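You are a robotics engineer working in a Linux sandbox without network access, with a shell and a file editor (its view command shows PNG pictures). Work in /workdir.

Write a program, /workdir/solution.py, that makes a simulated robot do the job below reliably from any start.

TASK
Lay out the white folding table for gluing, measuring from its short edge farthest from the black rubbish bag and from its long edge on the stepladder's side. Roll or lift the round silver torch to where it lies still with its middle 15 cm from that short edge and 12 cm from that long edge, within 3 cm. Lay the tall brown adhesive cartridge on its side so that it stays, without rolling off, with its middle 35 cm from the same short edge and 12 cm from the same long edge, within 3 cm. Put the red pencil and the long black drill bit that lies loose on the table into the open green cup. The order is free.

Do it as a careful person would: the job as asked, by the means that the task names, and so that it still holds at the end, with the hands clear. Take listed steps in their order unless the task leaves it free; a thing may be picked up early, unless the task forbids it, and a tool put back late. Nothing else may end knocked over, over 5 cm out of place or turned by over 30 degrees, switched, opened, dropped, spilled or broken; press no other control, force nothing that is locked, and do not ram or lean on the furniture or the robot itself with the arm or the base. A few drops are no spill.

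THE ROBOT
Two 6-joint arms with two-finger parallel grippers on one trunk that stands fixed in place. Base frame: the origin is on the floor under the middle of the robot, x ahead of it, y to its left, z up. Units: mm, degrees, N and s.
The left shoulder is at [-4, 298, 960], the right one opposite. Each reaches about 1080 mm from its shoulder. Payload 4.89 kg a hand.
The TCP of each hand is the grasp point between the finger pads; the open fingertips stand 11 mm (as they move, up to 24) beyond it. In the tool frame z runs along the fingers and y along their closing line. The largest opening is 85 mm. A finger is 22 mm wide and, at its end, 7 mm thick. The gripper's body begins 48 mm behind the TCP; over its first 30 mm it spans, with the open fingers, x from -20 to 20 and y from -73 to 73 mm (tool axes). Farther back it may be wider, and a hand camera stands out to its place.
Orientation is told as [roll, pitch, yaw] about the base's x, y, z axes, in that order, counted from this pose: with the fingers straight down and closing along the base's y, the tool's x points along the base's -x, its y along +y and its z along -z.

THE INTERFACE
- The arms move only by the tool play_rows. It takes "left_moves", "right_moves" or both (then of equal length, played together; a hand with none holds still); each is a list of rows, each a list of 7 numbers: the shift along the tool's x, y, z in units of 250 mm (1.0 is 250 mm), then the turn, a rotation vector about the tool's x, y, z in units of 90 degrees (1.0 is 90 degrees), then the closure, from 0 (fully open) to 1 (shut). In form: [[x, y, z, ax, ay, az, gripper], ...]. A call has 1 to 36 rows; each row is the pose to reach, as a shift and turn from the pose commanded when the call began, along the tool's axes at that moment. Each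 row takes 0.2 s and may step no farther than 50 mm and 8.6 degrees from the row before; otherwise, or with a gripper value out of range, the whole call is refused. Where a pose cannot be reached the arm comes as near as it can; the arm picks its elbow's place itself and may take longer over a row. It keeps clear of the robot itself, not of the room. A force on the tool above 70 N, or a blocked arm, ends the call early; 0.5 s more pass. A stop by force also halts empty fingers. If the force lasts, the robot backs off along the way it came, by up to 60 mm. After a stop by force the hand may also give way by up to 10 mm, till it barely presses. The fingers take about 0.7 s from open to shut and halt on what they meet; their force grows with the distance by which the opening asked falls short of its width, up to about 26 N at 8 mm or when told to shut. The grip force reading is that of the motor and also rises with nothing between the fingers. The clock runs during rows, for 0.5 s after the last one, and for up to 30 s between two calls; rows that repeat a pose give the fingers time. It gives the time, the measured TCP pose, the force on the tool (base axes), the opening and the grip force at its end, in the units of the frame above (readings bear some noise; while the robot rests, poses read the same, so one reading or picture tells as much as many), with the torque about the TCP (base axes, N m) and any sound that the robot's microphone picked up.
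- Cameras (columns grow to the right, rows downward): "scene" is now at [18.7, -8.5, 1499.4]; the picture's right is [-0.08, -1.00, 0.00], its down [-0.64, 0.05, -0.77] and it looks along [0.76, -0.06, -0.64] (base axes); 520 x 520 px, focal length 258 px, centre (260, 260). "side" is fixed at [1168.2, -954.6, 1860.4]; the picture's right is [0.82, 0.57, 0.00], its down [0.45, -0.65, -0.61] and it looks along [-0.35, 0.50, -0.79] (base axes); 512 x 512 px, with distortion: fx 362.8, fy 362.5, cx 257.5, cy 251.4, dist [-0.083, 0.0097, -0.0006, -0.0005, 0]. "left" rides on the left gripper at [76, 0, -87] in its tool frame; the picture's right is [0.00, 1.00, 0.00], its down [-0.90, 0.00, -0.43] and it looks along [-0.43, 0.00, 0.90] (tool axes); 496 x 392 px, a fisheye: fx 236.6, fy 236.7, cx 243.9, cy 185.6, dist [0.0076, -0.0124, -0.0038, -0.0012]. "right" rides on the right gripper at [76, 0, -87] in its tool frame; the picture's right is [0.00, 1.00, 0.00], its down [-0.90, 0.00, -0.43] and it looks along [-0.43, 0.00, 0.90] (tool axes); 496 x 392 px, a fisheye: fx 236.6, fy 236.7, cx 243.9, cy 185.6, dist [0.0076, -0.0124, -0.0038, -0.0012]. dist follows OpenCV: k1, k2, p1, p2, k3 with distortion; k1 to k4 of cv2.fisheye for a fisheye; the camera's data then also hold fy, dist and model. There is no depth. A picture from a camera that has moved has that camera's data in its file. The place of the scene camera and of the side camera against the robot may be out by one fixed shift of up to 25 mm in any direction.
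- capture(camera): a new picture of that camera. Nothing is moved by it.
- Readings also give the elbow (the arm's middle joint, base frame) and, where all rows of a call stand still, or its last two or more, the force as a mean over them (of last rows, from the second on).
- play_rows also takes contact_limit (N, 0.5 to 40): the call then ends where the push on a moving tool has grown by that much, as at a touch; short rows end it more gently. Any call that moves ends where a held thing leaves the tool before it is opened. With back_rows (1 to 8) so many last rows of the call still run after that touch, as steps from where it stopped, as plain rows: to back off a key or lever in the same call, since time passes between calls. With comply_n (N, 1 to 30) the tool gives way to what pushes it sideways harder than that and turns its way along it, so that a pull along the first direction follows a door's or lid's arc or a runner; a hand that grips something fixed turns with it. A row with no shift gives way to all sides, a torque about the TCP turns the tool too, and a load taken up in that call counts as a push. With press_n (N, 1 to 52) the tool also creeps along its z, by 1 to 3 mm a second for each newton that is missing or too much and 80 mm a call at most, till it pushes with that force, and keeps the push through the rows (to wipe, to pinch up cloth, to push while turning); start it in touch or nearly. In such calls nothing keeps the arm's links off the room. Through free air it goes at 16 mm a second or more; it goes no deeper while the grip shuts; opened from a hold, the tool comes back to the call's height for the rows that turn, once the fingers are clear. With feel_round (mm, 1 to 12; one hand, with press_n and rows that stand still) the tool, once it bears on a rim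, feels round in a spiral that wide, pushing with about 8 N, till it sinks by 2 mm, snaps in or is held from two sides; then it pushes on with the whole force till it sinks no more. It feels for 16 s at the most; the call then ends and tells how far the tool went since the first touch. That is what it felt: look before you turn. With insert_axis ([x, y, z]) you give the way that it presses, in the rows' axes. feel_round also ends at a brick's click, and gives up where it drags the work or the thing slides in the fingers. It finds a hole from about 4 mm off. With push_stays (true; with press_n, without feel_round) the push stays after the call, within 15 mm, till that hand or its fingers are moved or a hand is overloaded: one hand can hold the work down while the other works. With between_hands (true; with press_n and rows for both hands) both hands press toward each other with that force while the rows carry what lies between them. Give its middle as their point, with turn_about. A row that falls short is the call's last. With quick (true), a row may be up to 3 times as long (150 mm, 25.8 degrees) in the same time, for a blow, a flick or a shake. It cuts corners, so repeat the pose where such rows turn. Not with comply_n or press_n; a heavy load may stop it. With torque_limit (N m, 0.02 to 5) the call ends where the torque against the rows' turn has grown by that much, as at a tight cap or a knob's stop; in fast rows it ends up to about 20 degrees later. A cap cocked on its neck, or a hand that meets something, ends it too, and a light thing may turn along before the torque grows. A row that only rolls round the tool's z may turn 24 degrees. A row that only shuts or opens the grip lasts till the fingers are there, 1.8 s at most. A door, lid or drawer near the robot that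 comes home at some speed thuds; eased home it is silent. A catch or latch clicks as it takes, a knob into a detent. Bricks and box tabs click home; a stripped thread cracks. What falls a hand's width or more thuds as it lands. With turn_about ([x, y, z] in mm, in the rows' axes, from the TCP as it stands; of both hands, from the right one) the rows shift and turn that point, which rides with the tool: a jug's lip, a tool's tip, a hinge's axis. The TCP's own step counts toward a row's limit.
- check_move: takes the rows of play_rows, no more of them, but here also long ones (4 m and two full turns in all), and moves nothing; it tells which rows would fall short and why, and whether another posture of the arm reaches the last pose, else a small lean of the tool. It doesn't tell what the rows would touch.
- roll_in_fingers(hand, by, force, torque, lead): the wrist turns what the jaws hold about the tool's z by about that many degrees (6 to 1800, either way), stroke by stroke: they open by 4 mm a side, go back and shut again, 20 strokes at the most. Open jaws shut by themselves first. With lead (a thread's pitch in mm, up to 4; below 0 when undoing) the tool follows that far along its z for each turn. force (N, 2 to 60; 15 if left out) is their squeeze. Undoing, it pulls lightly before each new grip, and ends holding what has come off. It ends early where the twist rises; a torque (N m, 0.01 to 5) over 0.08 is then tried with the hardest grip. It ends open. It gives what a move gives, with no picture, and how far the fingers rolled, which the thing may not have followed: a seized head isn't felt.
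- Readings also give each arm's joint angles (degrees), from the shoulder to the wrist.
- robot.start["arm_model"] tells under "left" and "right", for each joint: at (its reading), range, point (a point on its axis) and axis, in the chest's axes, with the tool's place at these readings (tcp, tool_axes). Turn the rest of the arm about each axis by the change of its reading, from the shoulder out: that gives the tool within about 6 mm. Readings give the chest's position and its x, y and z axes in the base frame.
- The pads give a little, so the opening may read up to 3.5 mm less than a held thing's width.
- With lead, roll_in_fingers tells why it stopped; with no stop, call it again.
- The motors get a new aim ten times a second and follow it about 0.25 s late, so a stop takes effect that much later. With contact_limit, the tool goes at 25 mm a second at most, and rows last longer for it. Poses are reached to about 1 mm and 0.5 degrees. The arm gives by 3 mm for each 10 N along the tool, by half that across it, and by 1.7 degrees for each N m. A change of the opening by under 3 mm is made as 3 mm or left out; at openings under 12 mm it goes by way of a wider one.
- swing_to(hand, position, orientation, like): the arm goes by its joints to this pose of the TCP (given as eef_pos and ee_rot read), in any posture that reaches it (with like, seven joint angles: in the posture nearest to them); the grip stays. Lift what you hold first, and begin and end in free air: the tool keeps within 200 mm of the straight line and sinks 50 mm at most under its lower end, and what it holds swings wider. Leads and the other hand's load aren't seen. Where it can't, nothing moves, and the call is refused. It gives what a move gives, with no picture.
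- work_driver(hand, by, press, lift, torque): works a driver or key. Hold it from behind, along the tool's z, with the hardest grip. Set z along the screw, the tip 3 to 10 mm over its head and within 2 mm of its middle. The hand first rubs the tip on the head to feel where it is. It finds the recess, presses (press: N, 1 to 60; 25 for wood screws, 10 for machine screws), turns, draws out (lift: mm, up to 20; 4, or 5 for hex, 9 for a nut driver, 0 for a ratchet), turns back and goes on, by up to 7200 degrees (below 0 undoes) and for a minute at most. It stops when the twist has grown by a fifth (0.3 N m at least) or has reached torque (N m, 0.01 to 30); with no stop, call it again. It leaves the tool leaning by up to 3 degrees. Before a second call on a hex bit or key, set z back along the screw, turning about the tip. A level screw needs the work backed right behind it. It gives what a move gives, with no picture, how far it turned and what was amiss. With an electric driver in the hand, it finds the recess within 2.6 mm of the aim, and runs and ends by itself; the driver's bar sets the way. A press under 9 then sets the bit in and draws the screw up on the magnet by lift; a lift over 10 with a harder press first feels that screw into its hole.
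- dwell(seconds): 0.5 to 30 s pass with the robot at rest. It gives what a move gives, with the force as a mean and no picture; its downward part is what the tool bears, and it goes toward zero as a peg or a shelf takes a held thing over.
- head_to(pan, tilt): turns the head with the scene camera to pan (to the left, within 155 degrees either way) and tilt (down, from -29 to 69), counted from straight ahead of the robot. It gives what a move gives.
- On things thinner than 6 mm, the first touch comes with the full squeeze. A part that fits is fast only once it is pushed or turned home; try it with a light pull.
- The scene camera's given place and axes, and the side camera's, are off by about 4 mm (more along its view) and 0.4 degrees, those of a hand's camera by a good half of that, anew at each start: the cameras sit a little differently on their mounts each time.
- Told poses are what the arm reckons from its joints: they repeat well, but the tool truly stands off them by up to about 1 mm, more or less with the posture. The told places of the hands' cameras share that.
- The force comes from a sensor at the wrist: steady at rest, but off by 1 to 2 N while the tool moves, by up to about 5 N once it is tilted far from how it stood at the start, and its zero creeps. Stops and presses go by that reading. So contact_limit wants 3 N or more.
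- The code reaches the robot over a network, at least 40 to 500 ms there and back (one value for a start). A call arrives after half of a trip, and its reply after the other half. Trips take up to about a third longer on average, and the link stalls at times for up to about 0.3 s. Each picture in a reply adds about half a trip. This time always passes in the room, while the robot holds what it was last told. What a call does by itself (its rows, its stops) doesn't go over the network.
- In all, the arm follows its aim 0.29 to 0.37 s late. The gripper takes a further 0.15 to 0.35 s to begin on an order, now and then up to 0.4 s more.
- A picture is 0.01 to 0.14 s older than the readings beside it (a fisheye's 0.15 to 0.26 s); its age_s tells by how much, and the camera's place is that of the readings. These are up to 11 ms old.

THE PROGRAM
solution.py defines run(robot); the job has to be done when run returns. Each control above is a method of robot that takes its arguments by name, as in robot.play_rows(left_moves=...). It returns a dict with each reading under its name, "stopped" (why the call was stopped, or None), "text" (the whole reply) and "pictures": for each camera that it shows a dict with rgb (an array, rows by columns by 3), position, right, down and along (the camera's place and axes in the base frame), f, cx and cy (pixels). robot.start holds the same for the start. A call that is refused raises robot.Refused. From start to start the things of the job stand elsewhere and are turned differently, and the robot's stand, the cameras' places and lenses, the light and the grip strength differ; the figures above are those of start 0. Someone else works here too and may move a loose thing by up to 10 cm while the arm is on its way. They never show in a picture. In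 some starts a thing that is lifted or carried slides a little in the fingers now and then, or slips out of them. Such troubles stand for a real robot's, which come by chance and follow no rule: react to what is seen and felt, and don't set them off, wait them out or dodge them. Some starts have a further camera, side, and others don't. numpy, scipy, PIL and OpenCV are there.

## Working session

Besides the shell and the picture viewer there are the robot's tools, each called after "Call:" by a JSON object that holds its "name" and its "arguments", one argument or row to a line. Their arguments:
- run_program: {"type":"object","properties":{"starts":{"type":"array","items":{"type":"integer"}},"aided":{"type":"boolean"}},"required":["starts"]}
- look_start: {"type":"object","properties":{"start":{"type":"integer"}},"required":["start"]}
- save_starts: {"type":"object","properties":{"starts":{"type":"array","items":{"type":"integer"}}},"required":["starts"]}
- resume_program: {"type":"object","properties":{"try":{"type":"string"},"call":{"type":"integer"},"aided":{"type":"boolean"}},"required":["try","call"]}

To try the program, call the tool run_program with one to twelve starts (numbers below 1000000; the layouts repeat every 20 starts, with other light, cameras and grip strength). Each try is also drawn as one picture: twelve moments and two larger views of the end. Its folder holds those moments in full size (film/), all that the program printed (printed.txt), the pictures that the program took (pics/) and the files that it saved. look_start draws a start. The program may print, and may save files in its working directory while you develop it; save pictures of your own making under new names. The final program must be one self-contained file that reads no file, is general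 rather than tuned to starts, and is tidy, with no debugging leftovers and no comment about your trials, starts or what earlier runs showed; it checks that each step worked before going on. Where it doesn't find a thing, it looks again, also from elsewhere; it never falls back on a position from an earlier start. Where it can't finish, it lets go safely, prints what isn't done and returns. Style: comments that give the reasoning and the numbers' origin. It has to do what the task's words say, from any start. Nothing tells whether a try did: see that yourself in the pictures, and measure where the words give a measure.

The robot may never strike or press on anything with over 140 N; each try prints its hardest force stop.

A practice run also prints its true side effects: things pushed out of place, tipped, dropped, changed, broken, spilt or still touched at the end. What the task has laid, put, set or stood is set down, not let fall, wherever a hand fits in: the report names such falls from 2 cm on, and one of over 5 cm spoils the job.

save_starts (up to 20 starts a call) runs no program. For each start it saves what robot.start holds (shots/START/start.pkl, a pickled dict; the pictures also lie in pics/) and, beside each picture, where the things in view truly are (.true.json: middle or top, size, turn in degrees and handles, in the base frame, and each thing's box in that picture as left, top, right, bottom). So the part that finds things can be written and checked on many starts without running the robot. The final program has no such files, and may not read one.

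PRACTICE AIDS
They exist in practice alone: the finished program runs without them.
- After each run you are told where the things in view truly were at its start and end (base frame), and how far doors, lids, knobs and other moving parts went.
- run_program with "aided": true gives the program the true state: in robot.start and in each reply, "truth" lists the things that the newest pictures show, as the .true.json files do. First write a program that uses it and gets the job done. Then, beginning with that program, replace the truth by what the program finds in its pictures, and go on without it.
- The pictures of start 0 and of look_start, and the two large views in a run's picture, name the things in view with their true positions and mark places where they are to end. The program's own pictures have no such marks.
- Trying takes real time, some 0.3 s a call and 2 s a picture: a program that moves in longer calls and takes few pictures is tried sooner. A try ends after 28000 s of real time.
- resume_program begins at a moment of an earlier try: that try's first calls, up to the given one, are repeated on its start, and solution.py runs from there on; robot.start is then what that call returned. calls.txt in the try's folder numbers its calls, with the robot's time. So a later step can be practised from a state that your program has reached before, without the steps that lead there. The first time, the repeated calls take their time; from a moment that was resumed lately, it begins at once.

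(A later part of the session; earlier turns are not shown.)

```bash
cd /workdir && cat src/e_plan.py
```

```text
# ---------------------------------------------------------------------------------- planning

class Table:
    """The table top, measured from one corner: `across` from the long edge, `along` from the short."""

    def __init__(self, middle, end):
        """The corner is at the left (1) or right (-1) end of the edge that faces the robot and the stepladder."""
        self.corner = apply(middle, np.array([[-TABLE_WIDTH / 2, end * TABLE_LENGTH / 2, 0]]))[0]
        self.axes = np.array([middle[:3, 0], -end * middle[:3, 1], Z])
        self.corners = self.point(*grid((-40, TABLE_WIDTH + 40), (-40, TABLE_LENGTH + 40)))   # with a rim to spare

    def point(self, across, along, height=0.0):
        return self.corner + np.stack(np.broadcast_arrays(across, along, height), -1) @ self.axes

    def measure(self, points):
        return (points - self.corner) @ self.axes.T

    def inset(self, points):
        """How far points lie inside the table's outline."""
        local = self.measure(points)[..., :2]
        return np.minimum(local, (TABLE_WIDTH, TABLE_LENGTH) - local).min(-1)


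class Scene:
    """What stands on the table, for judging how near a hand or a held thing comes to it."""
    CELL, BORDER, LEVELS = 4.0, 60.0, 85   # the clutter map: cell, rim round the table, 340 mm high

    def __init__(self):
        self.table = None
        self.things = make_things()
        self.mishaps = []   # tool poses at which something went wrong
        self.across, self.along = np.meshgrid(*(np.arange(-self.BORDER, size + self.BORDER + 1, self.CELL)
                                                for size in (TABLE_WIDTH, TABLE_LENGTH)), indexing="ij")
        # Till it has been surveyed, the whole table counts as piled as high as the standing cartridge.
        self.set_clutter(np.full(self.across.shape, 288))

    def set_clutter(self, heights):
        """Turns a height map of all that is not part of the job into a field of distances."""
        solid = (np.arange(self.LEVELS) + 0.5) * self.CELL < heights[..., None]
        self.field = (ndimage.distance_transform_edt(~solid) * self.CELL - self.CELL / 2).astype(np.float32)

    def clutter_distance(self, points):
        cells = (self.table.measure(points) + (self.BORDER, self.BORDER, -self.CELL / 2)) / self.CELL
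        inside = np.clip(cells, 0, np.array(self.field.shape) - 1)
        near = ndimage.map_coordinates(self.field, np.moveaxis(inside, -1, 0), order=1)
        return np.hypot(near, np.linalg.norm((cells - inside) * self.CELL, axis=-1))

    def clearance(self, balls, without=()):
        """The least gap from each set of balls (..., n, 4) to the clutter and the other things."""
        centres = balls[..., :3]
        distance = self.clutter_distance(centres)
        for thing in self.things.values():
            if thing.pose is not None and thing not in without:
                distance = np.minimum(distance, thing.distance(centres))
        return (distance - balls[..., 3]).min(-1)


def crowding(clearance, least=2.0):
    """Cost of a gap: none from 25 mm on, 100 at a touch, and barred under `least`."""
    return np.where(clearance < least, np.inf, 100 * np.maximum(1 - clearance / 25, 0) ** 2)


def underside(balls):
    return (balls[..., 2] - balls[..., 3]).min(-1) - TOP


def rate(scene, arm, tools, back, opening, without):
    """Cost of working at each tool pose and of the straight way in to it from `back` (a shift)."""
    stages = [shift(back * share) @ tools for share in (0, 0.25, 0.6, 1)]
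    solved = [arm.solve(stage) for stage in stages]
    good = np.all([ok & (np.abs(angles - solved[0][0]).max(-1) < 60) for angles, ok in solved], 0)
    cost, clear = np.full(len(tools), np.inf), np.inf
    if good.any():
        for stage, (angles, _) in zip(stages, solved):
            balls = arm.balls(stage[good], angles[good], opening)
            clear = np.minimum(clear, scene.clearance(balls, without))
            # Only the fingers (the smallest balls) may come right down to the table.
            clear = np.minimum(clear, 2 * underside(balls[:, balls[0, :, 3] > 5]))
        cost[good] = crowding(clear)
    for mishap in scene.mishaps:   # anything within about 20 mm and 20 degrees of it is a last resort
        cost += 100 * np.exp(-np.sum(((tools - mishap) * (2, 2, 2, 0.05)) ** 2, (-1, -2)))
    return cost, solved[0][0]


def find_route(scene, arm, start, goal, opening, cargo=None, without=(), lift=0.0):
    """A clear way between two tool poses, as rows, or None. `cargo`: held balls in the tool frame.

    The tool rises, passes one free point and comes down again. It turns as it would if the joints
    went evenly from end to end, so that the wrist turns the way its stops allow. Of many such ways
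    the cheapest wins: short and roomy and, with cargo, low and over bare table in case it slips.
    """
    step, count = (35.0, 500) if cargo is None else (22.0, 900)
    ends = np.stack([start, goal])
    end_angles, _ = arm.solve(ends)

    def attitude(shares):
        return arm.link_poses(end_angles[0] + shares[:, None] * (end_angles[1] - end_angles[0]))[-1] @ arm.tool

    def body(poses, angles):
        balls = arm.balls(poses, angles, opening)
        return balls if cargo is None else np.concatenate([balls, carry_balls(poses, cargo)], -2)

    marks = Rotation.from_matrix(attitude(np.linspace(0, 1, 41))[:, :3, :3])
    turn_rows = 40 * np.degrees((marks[:-1].inv() * marks[1:]).magnitude().max()) / (7.5 if cargo is None else 5.5)
    end_balls = body(ends, end_angles)
    least = min(6.0, scene.clearance(end_balls, without).min() - 1.5)
    lowest = min(8.0, underside(end_balls).min() - 0.5)

    random = np.random.default_rng(0)
    size = np.linspace(0, 1, count)[:, None] ** 0.7   # from the straight line to wide detours
    first = start[:3, 3] + Z * (lift + 260 * size * random.random((count, 1)) ** 1.5)
    last = goal[:3, 3] + Z * 260 * size * random.random((count, 1)) ** 1.5
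    where = random.uniform(0.15, 0.85, (count, 1))
    middle = first + where * (last - first) + size * random.uniform((-260, -200, -20), (120, 200, 200), (count, 3))
    turned = np.clip(where + size * random.uniform(-1, 1, (count, 1)), 0, 1)[:, 0]
    corners = np.stack(np.broadcast_arrays(start[:3, 3], first, middle, last, goal[:3, 3]), 1)
    lengths = np.linalg.norm(np.diff(corners, axis=1), axis=-1)
    best, best_cost = None, np.inf
    for i in np.argsort(lengths.sum(1)):
        if lengths[i].sum() >= best_cost:
            break
        shares = np.array([0, 0, turned[i], 1, 1])
        rows = np.ceil(np.maximum(lengths[i] / step, np.diff(shares) * turn_rows)).astype(int)
        # Every corner is repeated, or the arm, which lags by 0.3 s, would cut it.
        at = np.concatenate([np.r_[np.linspace(k, k + 1, n + 1)[1:], k + 1] for k, n in enumerate(rows) if n] or [[4]])
        poses = attitude(np.interp(at, range(5), shares))
        poses[:, :3, 3] = np.stack([np.interp(at, range(5), c) for c in corners[i].T], -1)
        angles, good = arm.solve(poses)
        if not good[np.argmax(good):].all() or np.abs(np.diff(np.r_[end_angles[:1], angles], axis=0)).max() > 25:
            continue
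        balls = body(poses, angles)
        if underside(balls).min() < lowest:
            continue
        cost = lengths[i].sum()
        if cargo is not None:
            held = balls[:, -len(cargo):]
            below = held[..., :3].mean(1) * (1, 1, 0) + Z * TOP
            off_table = np.maximum(50 - scene.table.inset(below), 0)
            cost += step * np.sum(underside(held) / 100 + off_table / 10 + ramp(scene.clutter_distance(below), 25, 0))
        if cost < best_cost:
            cost += step * np.sum(crowding(scene.clearance(balls, without) * 0.7, least * 0.7)) / 8
        if cost < best_cost:
            best, best_cost = poses, cost
    return best


# One kind of handling: each of the grips may go with each of the picks and each of the puts. Grips are
# tool poses in the thing's frame; picks and puts are poses of the thing (more than one pick where it is
# round); each comes with a cost. `drop` is the length of the last, straight way down, and `spare` the
# room between each finger and the thing on the way in, for the camera's error.
Way = namedtuple("Way", "grips picks puts drop spare", defaults=(10,))

# One hand's grip on a thing: the tool's pose as it takes it, the shift back from there to where the
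# straight way in begins, and the thing's pose when it is set down.
Plan = namedtuple("Plan", "cost arm grip tool back put drop opening")


def cost_of(plan):
    return np.inf if plan is None else plan.cost


def release_opening(thing):
    return thing.thickness + 12


def cargo_of(thing, grip):
    return carry_balls(np.linalg.inv(grip), thing.balls)


def carry_route(scene, thing, plan, start, riders=()):
    return find_route(scene, plan.arm, start, shift(Z * plan.drop) @ plan.put @ plan.grip, thing.thickness,
                      cargo_of(thing, plan.grip), (thing, *riders), lift=min(plan.drop, 20))


def plan_handling(scene, arms, thing, ways, without=(), riders=()):
    """The cheapest grip, pick and put that has a clear route, or None.

    Things in `without` are thought away; `riders` are in the way of the grip, but then travel along.
    """
    plans = []
    for way, arm in itertools.product(ways, arms):
        (grips, grip_costs), (picks, pick_costs), (puts, put_costs) = way.grips, way.picks, way.puts
        if not len(puts):
            continue
        tools, opening = (picks[None] @ grips[:, None]).reshape(-1, 4, 4), thing.thickness + 2 * way.spare
        # A standing rod is met along the fingers; all else from above.
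        back = -100 * tools[:, :3, 2] if picks[0][2, 0] > 0.9 else np.tile(90 * Z, (len(tools), 1))
        costs, angles = rate(scene, arm, tools, back, opening, (thing, *without))
        costs = costs.reshape(len(grips), -1) + grip_costs[:, None] + pick_costs
        for g in np.argsort(costs.min(1))[:14]:
            if np.isfinite(costs[g].min()):
                i = g * len(picks) + np.argmin(costs[g])
                total, put_angles = rate(scene, arm, puts @ grips[g], Z * max(way.drop, 70), release_opening(thing),
                                         (thing, *without, *riders))
                total += costs[g].min() + put_costs + np.abs(put_angles - angles[i]).max(-1) / 15
                plans.append(Plan(total.min(), arm, grips[g], tools[i], back[i], puts[np.argmin(total)], way.drop, opening))
    for plan in sorted(plans, key=cost_of)[:6]:
        if np.isfinite(plan.cost) and carry_route(scene, thing, plan, plan.tool, (*without, *riders)) is not None:
            return plan
    return None


def rod_grips(rod, places, tilts, cost):
    """Grips across a rod. A positive tilt leans the fingers toward its +x end."""
    place, tilt, flip = grid(places, tilts, (0, 180))
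    tools = turn(Y, -tilt) @ turn(Z, flip) @ DOWN
    tip, angle = fingertip(rod.thickness), np.radians(tilt)
    if rod.rest < 10:
        # Flat on the table: the pads' lowest corner goes to 1 mm above it.
        corner = tools[:, :3, 2] * tip - np.sign(tilt)[:, None] * 11 * turn(Y, -tilt)[:, :3, 0]
        tools[:, :3, 3] = place[:, None] * X + (1 - rod.rest) * Z - corner
    else:
        # Round: its axis lies 13 mm up the pads, or less where the tips would come within 4 mm of the table.
        depth = np.minimum(13, (rod.rest - 4 - 11 * np.abs(np.sin(angle))) / np.cos(angle))
        tools[:, :3, 3] = place[:, None] * X - tools[:, :3, 2] * (tip - depth)[:, None]
    return tools, cost(place, tilt)


def rolled(pose, rolls, cost_per_degree):
    return pose @ turn(X, rolls), cost_per_degree * np.abs(np.array(rolls, float))


def usable(scene, thing, poses, costs, without=(), least=2.0):
    """The poses at which the thing itself has room, with the cost of crowding added."""
    costs = costs + crowding(scene.clearance(carry_balls(poses, thing.balls), (thing, *without)), least)
    return poses[np.isfinite(costs)], costs[np.isfinite(costs)]


def cheapest(poses, costs, count):
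    order = np.argsort(costs)[:min(count, np.isfinite(costs).sum())]
    return poses[order], costs[order]


def goal_poses(scene, rod):
    """Lying poses with the middle near the rod's goal, in every direction, and what the miss costs."""
    across, along, yaw = grid(*[np.arange(-16, 17, 4)] * 2, np.arange(0, 360, 5))
    miss = np.hypot(across, along)
    centres = scene.table.point(GOALS[rod.name][0] + across, GOALS[rod.name][1] + along, rod.rest)
    near = miss <= GOAL_AIM
    return (shift(centres) @ turn(Z, yaw))[near], 25 * (miss[near] / GOAL_AIM) ** 2


def torch_ways(scene):
    torch = scene.things["torch"]
    poses, costs = goal_poses(scene, torch)
    # Square to the long edge it leaves most room for the cartridge, and would not roll toward that edge.
    costs = costs + 30 * np.abs(poses[:, :3, 0] @ scene.table.axes[1])
    # The switch begins at the middle and runs toward the head, so the fingers keep to the tail's side.
    grips = rod_grips(torch, (-18, -35), (-20, 0, 20), lambda place, tilt: -(place + 18) / 2 + np.abs(tilt) / 4)
    return [Way(grips, rolled(torch.pose, (0,), 0), cheapest(*usable(scene, torch, poses, costs), 80), 20)]


def cup_poses(scene, centre, reach, turns, step):
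    """Places for the cup round a pose: how far off and how turned each is, and the cost of its footing.

    Its foot is 90 mm wide, so it stands safely even with 12 mm of it over the table's edge.
    """
    dx, dy, yaw = grid(*[np.arange(-(reach // step), reach // step + 1) * step] * 2, turns)
    poses = upright(centre[0, 3] + dx, centre[1, 3] + dy, TOP, yaw_of(centre) + yaw)
    foot = scene.things["cup"].outline(0, 2)[0]
    over = min(6.0, scene.table.inset(apply(centre, foot)).min()) - scene.table.inset(apply(poses, foot)).min(-1)
    good = (np.hypot(dx, dy) <= reach) & (over < 12)
    return poses[good], np.hypot(dx, dy)[good], np.abs(yaw)[good], 2 * np.maximum(over[good], 0)


def cup_end_poses(scene, home, without):
    """Where the cup may stand at the end, with the cost of leaving it there."""
    poses, distance, angle, footing = cup_poses(scene, home, CUP_SHIFT, np.linspace(-CUP_TURN, CUP_TURN, 5), 4.0)
    costs = 25 * (distance / CUP_SHIFT) ** 2 + 12 * (angle / CUP_TURN) ** 2 + footing
    clear = scene.clearance(carry_balls(poses, scene.things["cup"].balls), without)
    good = clear >= min(3.0, clear[np.argmin(costs)])
    return poses[good], costs[good] + crowding(2 * clear[good], -np.inf) / 4


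def cartridge_ways(scene, puts):
    """Its weight centres about 30 mm from the middle toward the base: the nearer the grip, the less it twists."""
    cartridge = scene.things["cartridge"]
    poses, costs = cheapest(*puts, 60)
    rolls, roll_costs = rolled(poses[:, None], (-15, 0, 15), 0.4)
    puts = rolls.reshape(-1, 4, 4), (costs[:, None] + roll_costs).ravel()
    if cartridge.standing:
        grips = rod_grips(cartridge, (-35, -15, 5, 20), (-35, -25, -10),
                          lambda place, tilt: ((place + 30) / 10) ** 2)
        picks = rolled(cartridge.pose, np.arange(0, 360, 10), 0)
    else:
        grips = rod_grips(cartridge, (-70, -50, -30, -10, 10), (-25, 0, 25),
                          lambda place, tilt: ((place + 30) / 10) ** 2 + np.abs(tilt) / 5)
        picks = rolled(cartridge.pose, (-15, 0, 15), 0.4)
    return [Way(grips, picks, puts, 40)]


def cup_ways(scene, puts):
    """The cup is wider than the hand, so one wall is pinched, at its middle and 20 mm deep."""
    cup = scene.things["cup"]
    wall, tilt, flip = grid((0, 90, 180, 270), (-25, 0, 25), (0, 180))
    slope = np.degrees(np.arctan2(cup.rim - cup.foot, cup.height))
    rim = shift((0, cup.rim - cup.thickness / 2, cup.height)) @ turn(X, -slope)
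    grips = turn(Z, wall) @ rim @ turn(Y, tilt) @ turn(Z, flip) @ DOWN @ shift(Z * (20 - fingertip(0)))
    return [Way((grips, np.abs(tilt) / 4), (cup.pose[None], np.zeros(1)), cheapest(*puts, 40), 6)]


def stick_ways(scene, stick):
    """A stick is taken near one end with the fingers aslant, so that it can be stood in the cup.

    There it leans away from the hand, with its lower end 3 mm above the floor.
    """
    cup = scene.things["cup"]
    ways = []
    for down in (1, -1):   # which end goes down
        top, bottom = (stick.parts[0][0], stick.ends[1]) if down > 0 else (stick.parts[0][1], stick.ends[0])
        # The fingers need 85 mm of it below them to stay about level with the rim.
        places = top + down * np.arange(16, abs(top - bottom) - 85, 14)
        grips = rod_grips(stick, places, down * np.array((0, 15, 30, 42, 52)),
                          lambda place, tilt: np.abs(np.abs(tilt) - 42) / 5 + np.abs(place - places[0]) / 8)
        heading, lean, aside, roll = grid(np.arange(0, 360, 15), (16, 26), (-18, 0, 18), (0,))
        foot = np.stack([abs(top - bottom) / 2 * np.sin(np.radians(lean)), aside, np.full(len(lean), cup.floor + 6)], -1)
        poses = (cup.pose @ turn(Z, heading) @ shift(foot) @ turn(Y, 90 - lean) @ turn(X, roll)
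                 @ turn(Z, 90 - 90 * down) @ shift(-bottom * X))
        clear = np.min([scene.clearance(carry_balls(shift(Z * up) @ poses, stick.balls), (stick,))
                        for up in range(0, 120, 12)], 0)
        costs = crowding(clear, 4.0) + (26 - lean) / 2
        good = np.isfinite(costs)
        ways.append(Way(grips, rolled(stick.pose, (0,), 0), (poses[good], costs[good]), cup.height + 12))
    return ways


def aside_ways(scene, rod):
    """Any grip, even with little room for the fingers, that brings a rod from a tight spot to a roomy one."""
    across, along, yaw = grid(np.arange(40, 300, 20), np.arange(40, TABLE_LENGTH, 20), np.arange(0, 360, 15))
    poses = shift(scene.table.point(across, along, rod.rest)) @ turn(Z, yaw)
    balls = carry_balls(poses, rod.balls)
    room = np.minimum(scene.clearance(balls, (rod,)), 2 * scene.table.inset(balls[..., :3]).min(-1))
    away = np.linalg.norm((poses[:, :3, 3] - rod.pose[:3, 3])[:, :2], axis=1)
    puts = cheapest(poses, np.where(away < 30, np.inf, away / 10 + crowding(room / 2, 8.0)), 120)
    if rod.standing:
        way = cartridge_ways(scene, puts)[0]
    else:
        places = np.linspace(rod.parts[0][0] + 12, rod.parts[0][1] - 12, 7)
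        grips = rod_grips(rod, places, (-40, -20, 0, 20, 40), lambda place, tilt: np.abs(place) / 4 + np.abs(tilt) / 5)
        way = Way(grips, rolled(rod.pose, (0,), 0), puts, 20)
    return [way._replace(spare=5)]
```

```bash
cd /workdir && cat src/f_job.py
```

```text
# ---------------------------------------------------------------------------------- the job

class NoRoom(Setback):
    """No clear way was found; nothing is held and nothing has changed on the table."""


class Watch:
    """Moves empty hands about and keeps the scene up to date with their cameras."""
    # Rows of camera places along the table, as (from the long edge, pitch): a first set, and one for a second
    # look. At 400 mm over the table the fingers pass 35 mm over the standing cartridge.
    SWEEPS, EYE_HEIGHT = (((-40, 10), (90, 15)), ((-110, 15), (30, 20))), 400

    def __init__(self, robot):
        self.robot = robot
        self.arms = [Arm(robot, "left"), Arm(robot, "right")]
        self.scene = Scene()
        self.torch, self.cartridge, self.pencil, self.bit, self.cup = self.scene.things.values()
        self.in_cup = set()
        self.cup_home = None
        self.doubts = {}   # things that have to be looked for, with the place to begin at
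        self.missed = {}   # where a close look last failed to show each thing

    @staticmethod
    def rest_pose(arm):
        """Before the arm's own shoulder and short of the table, which its camera overlooks from there."""
        return view_pose(np.array([360, 1.2 * arm.points[0, 1], TOP + 420]), 15)

    def fly(self, arm, goal, opening=85):
        if gap(arm.pose, goal)[0] < 3 and gap(arm.pose, goal)[1] < 2 and opening == arm.asked:
            return
        route = find_route(self.scene, arm, arm.pose, goal, max(opening, arm.asked))
        if route is None:
            self.scene.mishaps.append(goal)
            raise NoRoom(f"no clear way for the {arm.side} hand")
        arm.asked = opening
        if arm.play(route) or gap(arm.pose, goal)[0] > 5:
            self.scene.mishaps.append(goal)
            raise Setback(f"the {arm.side} hand did not get to where it was sent")

    def travel(self, arm, goal, opening=85):
        """Brings an empty hand to a pose, once the other hand is out of the way."""
        for other in self.arms:
            if other is not arm:
                self.fly(other, self.rest_pose(other))
        self.fly(arm, goal, opening)

    def look(self, arm):
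        return View(self.robot.capture(camera=arm.side)["pictures"][arm.side], arm.pose, arm.opening)

    def stations(self, arm, across, pitch):
        """A row of poses for pictures, 60 mm apart, over the arm's half of the table and a little more."""
        table = self.scene.table
        eyes = table.point(across, np.arange(10, TABLE_LENGTH, 60), self.EYE_HEIGHT)
        outward = (eyes - table.point(across, TABLE_LENGTH / 2))[:, 1] * np.sign(arm.points[0, 1])
        poses = view_pose(eyes[np.argsort(-outward)[:np.sum(outward > -70)]], pitch)
        return poses[arm.solve(poses)[1]]

    def sweep(self, rows):
        """Pictures of the whole table, row by row, in and out again."""
        taken = []
        for arm, (i, row) in itertools.product(self.arms, enumerate(rows)):
            taken.append([])
            for pose in self.stations(arm, *row)[::(-1) ** i]:
                if not taken[-1]:
                    self.travel(arm, pose)
                elif arm.line(pose, 35):
                    raise Setback(f"the {arm.side} hand was stopped over the table")
                taken[-1].append(self.look(arm))
        return taken

    def look_round(self, point):
        """Three pictures of a place, as high as the survey's: aslant from either side, and from right above."""
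        short, pitch, yaw = grid((0, 40, 80, 120), (-25, -10, 5, 20), np.arange(0, 360, 30))
        offers = []
        for arm in self.arms:
            total, chosen = 0, [arm.pose]
            for offset in ((-90, -100, 0), (-10, 0, 0), (-90, 100, 0)):
                poses = view_pose(point + offset - short[:, None] * X, pitch, yaw)
                poses[:, 2, 3] = TOP + self.EYE_HEIGHT - 60
                sight = unit(point * (1, 1, 0) + Z * TOP - apply(poses, CAMERA[None])[:, 0])
                askew = np.degrees(np.arccos(np.sum(sight * (poses[:, :3, :3] @ GAZE), -1).clip(-1, 1)))
                angles, good = arm.solve(poses)
                swing = np.abs(angles - arm.solve(chosen[-1][None])[0]).max(-1)
                costs = np.where(good, short + 4 * np.maximum(askew - 15, 0) + swing / 2, np.inf)
                total += costs.min()
                chosen.append(poses[np.argmin(costs)])
            offers.append((total + gap(arm.pose, chosen[1])[0] / 5, arm, chosen[1:]))
        total, arm, poses = min(offers, key=lambda offer: offer[0])
        views = []
        for pose in poses if np.isfinite(total) else ():
            self.travel(arm, pose)
            views.append(self.look(arm))
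        return views

    def survey(self):
        """Finds the table, the things of the job and the clutter."""
        views = []
        for ahead in (0, 100):   # the hands begin above all that is on the table, and stay there
            for arm in self.arms:
                arm.line(shift(X * ahead) @ self.rest_pose(arm), 35)
                views.append(self.look(arm))
            middle = locate_table(views)
            if middle is not None:
                break
        else:
            raise Setback("the table was not found")
        end = end_away_from_bag(middle, views)
        self.scene.table = Table(middle, end)
        rows = self.sweep(self.SWEEPS[0])
        views = sum(rows, [])
        # The edges are rounded, so they are measured from straight above, and lastly only the two that count.
        front = [view for view in views if self.scene.table.measure(view.eye)[0] < 0]
        for marks in (table_marks, partial(table_marks, ends=(end,))):
            middle = refine(marks, middle, front)
        self.scene.table = Table(middle, end)
        for thing in self.scene.things.values():
            thing.pose = locate(thing, views, self.scene.table.corners)
        missing = [thing for thing in self.scene.things.values() if thing.pose is None]
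        if missing:
            views += sum(self.sweep(self.SWEEPS[1]), [])
        for thing in missing:
            thing.pose = locate(thing, views, self.scene.table.corners, leniency=0.8)
        self.scene.set_clutter(clutter_heights(self.scene, rows))
        self.cup_home = self.cup.pose

    def doubt(self, thing, point=None):
        """Notes that a thing has to be looked for, and with the cup a pencil that stands out of it."""
        self.doubts[thing] = thing.pose[:3, 3] if point is None else point
        if thing is self.cup and self.pencil in self.in_cup:
            self.doubts[self.pencil] = self.doubts[thing]

    def look_again(self):
        """Finds the things that are in doubt, and checks their neighbours in the same pictures."""
        found = set()
        while self.doubts:
            point = self.doubts.get(self.cup, next(iter(self.doubts.values())))
            views = self.look_round(point)
            for thing in (self.cup, self.torch, self.cartridge, self.pencil, self.bit):
                if thing in self.doubts:
                    if np.linalg.norm((self.doubts[thing] - point)[:2]) < 80:
                        self.find(thing, views, point)
                        del self.doubts[thing]
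                        found.add(thing)
                elif thing.pose is not None and thing not in found | self.in_cup and gap(thing.pose, shift(point))[0] < 250:
                    pose = recheck(thing, views)
                    if pose is None or gap(pose, thing.pose)[0] > 10:
                        self.doubt(thing)

    def find(self, thing, views, point):
        """Looks for a thing in pictures of a place, then over the whole table, then from elsewhere."""
        if views and self.spot(thing, views, [point - 180, point + 180], 1.0):
            return
        if thing is self.bit and thing in self.in_cup:
            return   # it was let go inside, it doesn't lie outside, and it is hard to see in the cup's shade
        for rows, leniency in zip(self.SWEEPS, (1.0, 0.8)):
            views = views + sum(self.sweep(rows), [])
            if self.spot(thing, views, self.scene.table.corners, leniency):
                return
        print(f"The {thing.name} is nowhere to be seen.")
        thing.pose = None
        self.in_cup.discard(thing)

    def spot(self, thing, views, corners, leniency):
        """Notes where the views show a thing. Returns whether they do."""
        if thing in (self.pencil, self.bit) and self.cup.pose is not None:
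            pose = locate_in_cup(thing, self.cup, views)
            if pose is not None:
                self.in_cup.add(thing)
                thing.pose = pose if thing is self.pencil else None   # the bit lies too deep to be in the way
                return True
        pose = locate(thing, views, corners, leniency, self.scene.clutter_distance)
        if pose is None:
            return False
        if thing is self.cup and thing.pose is not None:
            # Its four sides look alike. If it is far from where it was left, someone else wants it there.
            pose = pose @ turn(Z, 90 * np.round((yaw_of(thing.pose) - yaw_of(pose)) / 90))
            if gap(pose, thing.pose)[0] > 30:
                self.cup_home = pose @ np.linalg.inv(thing.pose) @ self.cup_home
        thing.pose = pose
        self.in_cup.discard(thing)
        return True

    def glance(self, arm, thing):
        """Checks from close by that a thing is still about where it was noted. Returns its small offset."""
        pose = recheck(thing, [self.look(arm)])
        if pose is not None and gap(pose, thing.pose)[0] < 16 and gap(pose, thing.pose)[1] < 10:
            return pose @ np.linalg.inv(thing.pose)
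        if thing in self.missed and gap(self.missed[thing], thing.pose)[0] < 8:
            return np.eye(4)   # it has since been seen right there from above, so it is the close view that misleads
        self.missed[thing] = thing.pose
        self.doubt(thing)
        raise Setback(f"the {thing.name} is not where it was")

    def place_cup(self, pose):
        """Notes the cup at a new place, with what is in it."""
        for stick in self.in_cup:
            if stick.pose is not None:
                stick.pose = pose @ np.linalg.inv(self.cup.pose) @ stick.pose
        self.cup.pose = pose


class Hands(Watch):
    """Picks things up and sets them down."""

    def riders(self, thing):
        return self.in_cup if thing is self.cup else ()

    def plan(self, thing, ways, without=()):
        return plan_handling(self.scene, self.arms, thing, ways, without, self.riders(thing))

    @staticmethod
    def holds(arm, thing):
        return abs(arm.opening - thing.thickness) < 2 + thing.thickness / 8

    def handle(self, thing, plan, into_cup=False):
        """Picks a thing up, carries it and sets it down. If it can't be set down there, it is put back."""
        if plan is None:
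            raise NoRoom(f"no clear way to handle the {thing.name}")
        arm = plan.arm
        self.travel(arm, shift(plan.back) @ plan.tool, plan.opening)
        self.pick_up(thing, plan)
        trail = [arm.pose]
        try:
            route = carry_route(self.scene, thing, plan, arm.pose, self.riders(thing))
            if route is None:
                raise Setback(f"no clear way to carry the {thing.name}")
            trail += list(route)
            if self.carry(thing, plan, arm.play, route):
                raise Setback(f"the {thing.name} met something on its way")
            if into_cup:
                self.stand_in_cup(thing, plan)
            elif self.lower(thing, plan, plan.put @ plan.grip) > 12:
                raise Setback(f"the {thing.name} met something before it was down")
        except Setback:
            if self.holds(arm, thing):
                self.scene.mishaps += [plan.tool, plan.put @ plan.grip]
                self.put_back(thing, plan, trail)
            raise
        self.let_go(thing, plan, release_opening(thing), Z * max(plan.drop, 70))
        if into_cup:
            thing.pose = None
            self.in_cup.add(thing)
            self.doubt(self.cup)

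    def pick_up(self, thing, plan):
        """Goes in by stages, with a look at the thing at each, and closes the fingers on it."""
        arm, tool = plan.arm, plan.tool
        try:
            for share in (0.5, 0.0):
                tool = self.glance(arm, thing) @ plan.tool
                stage = shift(plan.back * share) @ tool
                if arm.line(stage, 15, contact_limit=5) and gap(arm.pose, stage)[0] > 3:
                    raise Setback(f"the fingers met something on the way to the {thing.name}")
            self.glance(arm, thing)
            arm.grip(0)
            if not self.holds(arm, thing):
                arm.grip(plan.opening)
                raise Setback(f"the fingers did not close on the {thing.name}")
        except Setback:
            self.scene.mishaps.append(plan.tool)
            self.doubt(thing)
            arm.line(shift(plan.back) @ tool, 20)
            raise

    def carry(self, thing, plan, move, *path, **options):
        """Makes a move with a thing in the hand and checks that it is still there. Returns whether it was stopped."""
        stopped = move(*path, **options)
        if not self.holds(plan.arm, thing):
            below = (plan.arm.pose @ np.linalg.inv(plan.grip))[:3, 3] * (1, 1, 0) + Z * TOP
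            if thing is self.cup:
                self.place_cup(upright(*below, yaw_of(plan.arm.pose @ np.linalg.inv(plan.grip))))
            else:
                thing.pose = None
            self.doubt(thing, below)
            plan.arm.line(shift(Z * 50) @ plan.arm.pose, 20, contact_limit=5)
            raise Setback(f"the {thing.name} slipped out of the fingers")
        return stopped

    def lower(self, thing, plan, goal, beyond=4):
        """Goes down till the thing bears on something, gently at the end. Returns how far above the goal that was."""
        self.carry(thing, plan, plan.arm.line, shift(Z * 8) @ goal, 15, contact_limit=5)
        self.carry(thing, plan, plan.arm.line, shift(-Z * beyond) @ goal, 2, contact_limit=3)
        return plan.arm.pose[2, 3] - goal[2, 3]

    def stand_in_cup(self, stick, plan):
        arm = plan.arm
        goal = self.glance(arm, self.cup) @ plan.put @ plan.grip
        self.carry(stick, plan, arm.line, shift(Z * plan.drop) @ goal, 15)
        # It may come down on the screws in the cup, or on the other stick, up to 35 mm over the floor.
        if self.lower(stick, plan, goal, beyond=0) > 38:
            raise Setback(f"the {stick.name} met something before it was in the cup")
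        self.glance(arm, self.cup)

    def put_back(self, thing, plan, trail):
        """Takes a held thing back along the way it came and sets it down where it was."""
        arm = plan.arm
        # Straight up from a failed way down; from anywhere else to the nearest row.
        above = np.linalg.norm((trail[-1] - arm.pose)[:2, 3]) < 15
        row = len(trail) - 1 if above else np.argmin([gap(arm.pose, pose)[0] for pose in trail])
        self.carry(thing, plan, arm.line, trail[row], 15)
        self.carry(thing, plan, arm.play, trail[row:0:-1])
        self.lower(thing, plan, trail[0])
        self.let_go(thing, plan, plan.opening, plan.back)

    def let_go(self, thing, plan, opening, back):
        arm = plan.arm
        pose = arm.pose @ np.linalg.inv(plan.grip)
        if thing is self.cup:
            self.place_cup(pose)
        else:
            thing.pose = pose
        self.doubt(thing)
        arm.grip(opening)
        arm.line(shift(back) @ arm.pose, 15)


class Job(Hands):
    """Chooses the next step from what has been seen, till nothing is left."""

    def __init__(self, robot):
        super().__init__(robot)
        self.laid = set()     # set down on purpose; what only fell near its goal is laid again
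        self.set_aside = []

    def lay(self, rod, plan):
        self.laid.discard(rod)
        self.handle(rod, plan)
        self.laid.add(rod)

    def lay_torch(self, patient):
        self.lay(self.torch, self.plan(self.torch, torch_ways(self.scene)))

    def put_in_cup(self, stick, patient):
        def make_plan(without=()):
            return self.plan(stick, stick_ways(self.scene, stick), without)

        # The bit vanishes in the cup while the pencil stands out, so the bit should go first.
        if patient and stick is self.pencil and self.bit not in self.in_cup:
            raise NoRoom("the pencil can wait")
        plan = make_plan()
        if patient and cost_of(plan) > CROWDED:
            raise NoRoom(f"the {stick.name} can wait")
        if not self.clear_cup_away(stick, plan, make_plan):
            self.handle(stick, plan, into_cup=True)

    def cartridge_puts(self):
        """Poses for the cartridge that leave the cup a place near its own, with the cost of both."""
        loose = (self.cup, self.cartridge, *self.in_cup)
        poses, costs = cheapest(*usable(self.scene, self.cartridge, *goal_poses(self.scene, self.cartridge), loose, 0.0), 1500)
        balls = carry_balls(poses, self.cartridge.balls)
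        best = np.full(len(poses), np.inf)
        for end, end_cost in zip(*cup_end_poses(self.scene, self.cup_home, loose)):
            local = (balls[..., :3] - end[:3, 3]) @ end[:3, :3]
            clear = (self.cup.outside(local) - balls[..., 3]).min(-1)
            best = np.minimum(best, end_cost + crowding(clear, -4.0))
        return poses[np.isfinite(best)], (costs + best)[np.isfinite(best)]

    def lay_cartridge(self, patient):
        def make_plan(without=()):
            poses, costs = self.cartridge_puts()
            if not without:
                balls = carry_balls(shift(Z * np.array([[[0]], [[40]]])) @ poses, self.cartridge.balls)
                clear = (self.cup.distance(balls[..., :3]) - balls[..., 3]).min((0, 2))
                costs = np.where(costs < costs.min(initial=np.inf) + 40, costs + crowding(clear, 6.0) / 2, np.inf)
            return self.plan(self.cartridge, cartridge_ways(self.scene, (poses, costs)), without)

        plan = make_plan()
        if not self.clear_cup_away(self.cartridge, plan, make_plan):
            self.lay(self.cartridge, plan)

    def clear_cup_away(self, thing, plan, make_plan):
        """Moves the cup aside if that makes a plan enough better to be worth it. Returns whether it did."""
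        best, best_cost = None, cost_of(plan) - CROWDED
        free = make_plan((self.cup, *self.in_cup)) if best_cost > 0 else None
        if cost_of(free) >= best_cost:
            return False
        poses, costs = self.cup_parking(thing, free)
        here = self.cup.pose
        for _ in range(6):
            if costs.min(initial=np.inf) / 2 + free.cost >= best_cost:
                break
            pose, cost = poses[np.argmin(costs)], costs.min()
            costs = np.where(np.linalg.norm(poses[:, :3, 3] - pose[:3, 3], axis=1) < 25, np.inf, costs)
            move = self.plan(self.cup, cup_ways(self.scene, (pose[None], np.array([cost]))))
            if cost_of(move) / 2 + free.cost < best_cost:
                self.place_cup(pose)
                cost = move.cost / 2 + cost_of(make_plan())
                self.place_cup(here)
                if cost < best_cost:
                    best, best_cost = move, cost
        if best is not None:
            self.handle(self.cup, best)
        return best is not None

    def cup_parking(self, thing, plan):
        """Places for the cup that leave room to set the cartridge down, or to pick a stick up."""
        tool = plan.put @ plan.grip if thing is self.cartridge else plan.tool
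        tools = shift(Z * np.array([[0], [30], [60]])) @ tool
        swept = np.concatenate([carry_balls(tools, hand_balls(plan.opening)),
                                carry_balls(tools, cargo_of(thing, plan.grip))], 1).reshape(-1, 4)
        poses, distance, angle, footing = cup_poses(self.scene, self.cup_home, 160, (-15, 0, 15), 8.0)
        clear = np.array([(self.cup.distance(swept[:, :3], pose) - swept[:, 3]).min() for pose in poses])
        # Within its allowed shift it need not be brought back afterwards.
        costs = crowding(clear, 6.0) + distance / 5 + angle / 3 + footing + 40 * (distance > CUP_SHIFT)
        return usable(self.scene, self.cup, poses, costs, self.in_cup, 4.0)

    def lay_aside(self, rod):
        self.handle(rod, self.plan(rod, aside_ways(self.scene, rod)))
        self.set_aside.append(rod)

    def return_cup(self):
        puts = cup_end_poses(self.scene, self.cup_home, (self.cup, *self.in_cup))
        self.handle(self.cup, self.plan(self.cup, cup_ways(self.scene, puts)))

    def is_done(self, thing):
        if thing in (self.pencil, self.bit):
            return thing in self.in_cup
        if thing.pose is None:
            return False
        if thing is self.cup:
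            moved, turned = gap(thing.pose, self.cup_home)
            return moved < CUP_SHIFT + 4 and turned < CUP_TURN + 4
        miss = np.linalg.norm(self.scene.table.measure(thing.pose[:3, 3])[:2] - GOALS[thing.name])
        return thing in self.laid and not thing.standing and miss < GOAL_CHECK

    def next_step(self):
        """Does the first step that there is room for. Returns whether there was one.

        Roomy steps come first, since each makes room for the others; then tight ones; then a
        thing that can't be brought to its goal in one grip is laid aside; last the cup goes back.
        """
        steps = {self.torch: self.lay_torch}
        if self.cup.pose is not None:
            steps.update({stick: partial(self.put_in_cup, stick) for stick in (self.bit, self.pencil)})
            steps[self.cartridge] = self.lay_cartridge
        rods = [rod for rod in steps if rod.pose is not None and not self.is_done(rod)]
        options = [partial(steps[rod], patient) for patient in (True, False) for rod in rods]
        options += [partial(self.lay_aside, rod) for rod in rods if self.set_aside.count(rod) < 2]
        if self.cup.pose is not None and not self.is_done(self.cup):
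            options.append(self.return_cup)
        for option in options:
            try:
                option()
                return True
            except NoRoom:
                continue
        return False

    def work(self):
        self.survey()
        checked = False
        for _ in range(30):   # four steps do it, or six with the cup; the rest is for setbacks
            try:
                self.look_again()
                if self.next_step():
                    checked = False
                elif checked:
                    return
                else:   # what was laid earlier may have rolled or been moved since
                    checked = True
                    for thing in (self.torch, self.cartridge, self.cup):
                        if thing.pose is not None:
                            self.doubt(thing)
            except Setback as trouble:
                checked = False
                print(f"Trying again: {trouble}.")

    def finish(self):
        """Takes the hands away and tells what is left undone."""
        for arm in self.arms:
            try:
                if self.scene.table is not None:
                    self.fly(arm, self.rest_pose(arm))
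            except Setback as trouble:
                print(f"At the end: {trouble}.")
        left = [thing.name for thing in self.scene.things.values() if not self.is_done(thing)]
        print(f"Not in place: {', '.join(left)}." if left else "The table is laid out.")


def run(robot):
    job = Job(robot)
    try:
        job.work()
    except Setback as trouble:
        print(f"Giving up: {trouble}.")
    job.finish()
```

```bash
cd /workdir && cat src/z_dev.py sl.sh ed.py b.sh; ls; ls runs
```

```text
# ---- development only
import pickle, time, sys
LOG=[]; TRUTH={}; NAMES={'torch':'torch','adhesive cartridge':'cartridge','carpenter pencil':'pencil','twist drill bit':'bit','green parts cup':'cup'}
STATE={}
class Spy:
    def __init__(s,r): s.r=r; s.start=r.start; s.Refused=r.Refused; s.n=0; s.seen={}; s.note(r.start); s.last=dict(r.start)
    def note(s,r):
        for t in r.get('truth',[]):
            n=NAMES.get(t['name'],t['name']); c=t.get('centre')
            if c is None or n in('folding table','cedar shim','hinge pack','cam fitting') or sum(u['name']==t['name'] for u in r['truth'])>1: continue
            TRUTH[n]=t
            if n in s.seen and np.linalg.norm(np.subtract(c,s.seen[n]))>4: print('      moved',n,s.seen[n],'->',c,t.get('yaw'),t.get('tilt'))
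            if n not in s.seen or np.linalg.norm(np.subtract(c,s.seen[n]))>4: s.seen[n]=c
    def __getattr__(s,name):
        def f(**kw):
            r=getattr(s.r,name)(**kw); s.n+=1
            if name=='play_rows':
                h='left' if 'left_moves' in kw else 'right'; s.last.update(r)
                print(f"   #{s.n} {r['clock']} {h} {len(kw[h+'_moves'])}r",r[h+'_eef_pos'],r[h+'_ee_rot'],'F',r[h+'_wrist_force'],'o',r[h+'_opening'],kw.get('contact_limit',''),('STOP '+str(r['stopped'])[:60]) if r['stopped'] else '','THUD' if 'thud' in r['text'] else '')
            if name=='capture':
                fr=sys._getframe(2); tag=fr.f_code.co_name
                tag={'glance':lambda:'glance '+fr.f_locals['thing'].name}.get(tag,lambda:tag)()
                print(f"   #{s.n} capture {kw['camera']} pic {len(LOG)} {tag}")
                LOG.append(dict(camera=kw['camera'],picture=r['pictures'][kw['camera']],truth=r.get('truth'),opening=s.last.get(kw['camera']+'_opening'),tag=tag,call=s.n,poses={k:t.pose for k,t in STATE['job'].scene.things.items()}))
            s.note(r); return r
        return f
def _err(thing,p):
    if p is None: return 'None'
    o='at %s yaw %.0f'%(p[:3,3].round(),yaw_of(p)); t=TRUTH.get(thing.name)
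    if t:
        c=p[:3,3]+(p[:3,0]*0 if thing.name=='cup' else 0)
        o+=' ERR %.0f %.0f %.0f'%(*(c-t['centre'])[:2],0 if p[2,0]>.99 else wrap(yaw_of(p)-t['yaw'],90))
    return o
_ph,_lo,_re,_ic,_ch=plan_handling,locate,recheck,locate_in_cup,clutter_heights
def plan_handling(scene,arms,thing,ways,without=(),riders=()):
    t=time.process_time(); p=_ph(scene,arms,thing,ways,without,riders)
    if p is None: print('  plan',thing.name,None)
    else: print('  plan',thing.name,p.arm.side,'cost %.0f'%p.cost,'grip',p.grip[:3,3].round(),p.grip[:3,2].round(2),'toolz',p.tool[:3,2].round(2),'put',scene.table.measure(p.put[:3,3]).round(),p.put[:3,0].round(2),'toolz',(p.put@p.grip)[:3,2].round(2),'%.1fs'%(time.process_time()-t))
    return p
def locate(thing,views,corners,leniency=1.0,cd=None):
    p=r=_lo(thing,views,corners,leniency,cd)
    if p is None: r=_lo(thing,views,corners,.01,cd)
    q=0 if r is None else np.sort(agreement(LOOKS[thing.name][0],r[None],views)[0][:,0])[-3:].mean()
    print('  locate',thing.name,len(views),'q %.2f'%q,'REJECT' if p is None else '',_err(thing,r)); return p
def recheck(thing,views):
    p=_re(thing,views); a,s=agreement(LOOKS[thing.name][0],(thing.pose if p is None else p)[None],views)
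    if s.max()>1/3 or len(views)==1: print('  glance' if len(views)==1 else '  recheck',thing.name,'r %.2f s %.2f'%((a/np.maximum(s,1/3)).max(),s.max()),'d %.0f %.0f'%gap(p,thing.pose) if p is not None else '',_err(thing,p))
    return p
def locate_in_cup(stick,cup,views):
    p=_ic(stick,cup,views); m=pencil_marks if stick.name=='pencil' else sunk_bit_marks
    print('  incup',stick.name,_err(stick,p),'' if p is None else agreement(m,p[None],views)[0][:3,0].round(2)); return p
def clutter_heights(scene,rows):
    H=_ch(scene,rows); STATE['H']=H; STATE['table']=(scene.table.corner,scene.table.axes); STATE['poses']={k:t.pose for k,t in scene.things.items()}
    print('  table',scene.table.corner.round(),'goals',[scene.table.point(*g)[:2].round().tolist() for g in GOALS.values()]); return H
_ha,_in,_run=Hands.handle,Job.__init__,run
def _handle(s,thing,plan,into_cup=False):
    if plan is not None: print('HANDLE',thing.name,plan.arm.side,'cost %.0f'%plan.cost)
    return _ha(s,thing,plan,into_cup)
def _init(s,r): _in(s,r); STATE['job']=s
Hands.handle,Job.__init__=_handle,_init
def run(robot):
    so=sys.stdout; sys.stdout=open('log.txt','w')
    try: _run(Spy(robot))
    finally:
        sys.stdout.close(); sys.stdout=so; STATE.pop('job',0); pickle.dump(STATE,open('state.pkl','wb')); pickle.dump(LOG,open('log.pkl','wb'))
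        print('\n'.join(l[:110] for l in open('log.txt').read().split('\n') if l and l[0]!=' ' and not l.startswith('HANDLE')))
#!/bin/sh
grep -v "^   #\|moved cedar\|moved hinge\|moved cam\|^  recheck\|^  plan\|^      moved" $1/log.txt | cut -c1-${2:-110}
def sub(f,a,b,n=1):
    s=open('/workdir/src/'+f).read(); assert a in s,(f,a); open('/workdir/src/'+f,'w').write(s.replace(a,b,n))
def cut(f,a,b,new):
    s=open('/workdir/src/'+f).read(); i=s.index(a); j=s.index(b,i); open('/workdir/src/'+f,'w').write(s[:i]+new+s[j:])
#!/bin/sh
cd /workdir/src; cat a_head.py b_things.py c_arm.py d_view.py d_find.py e_clutter.py e_plan.py f_job.py > ../solution.py
[ "$1" = final ] || cat z_dev.py >> ../solution.py
cd ..; python -c "import solution"
agg.py
b.sh
bag.py
cf.py
data.py
dbg.py
dm.py
draw.py
ed.py
exp.py
fake.py
feas.py
fs.sh
geo.py
gl.py
gp.py
gp2.py
gt.py
ic.py
ic2.py
ic3.py
lg.py
lib0.py
mh.py
ml.py
mont.py
pics
pm.py
qt.py
runs
shots
sl.sh
solution.py
src
src_v1
st1.py
st2.py
st3.py
st4.py
start0
summ.py
t.py
tc.py
tq.py
v
vb.py
vt1.py
vt2.py
vt3.py
002_start4
003_start0
004_start0
005_start0
005_start1
005_start2
005_start3
006_start2
007_start10
007_start2
007_start4
007_start5
007_start6
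007_start7
007_start8
007_start9
008_start11
008_start12
008_start13
008_start14
008_start15
008_start16
008_start17
008_start18
008_start19
009_start19
009_start39
009_start59
010_start19
011_start19
012_start20
012_start24
012_start29
012_start33
012_start34
012_start39
013_start0
013_start10
014_start14
014_start19
```

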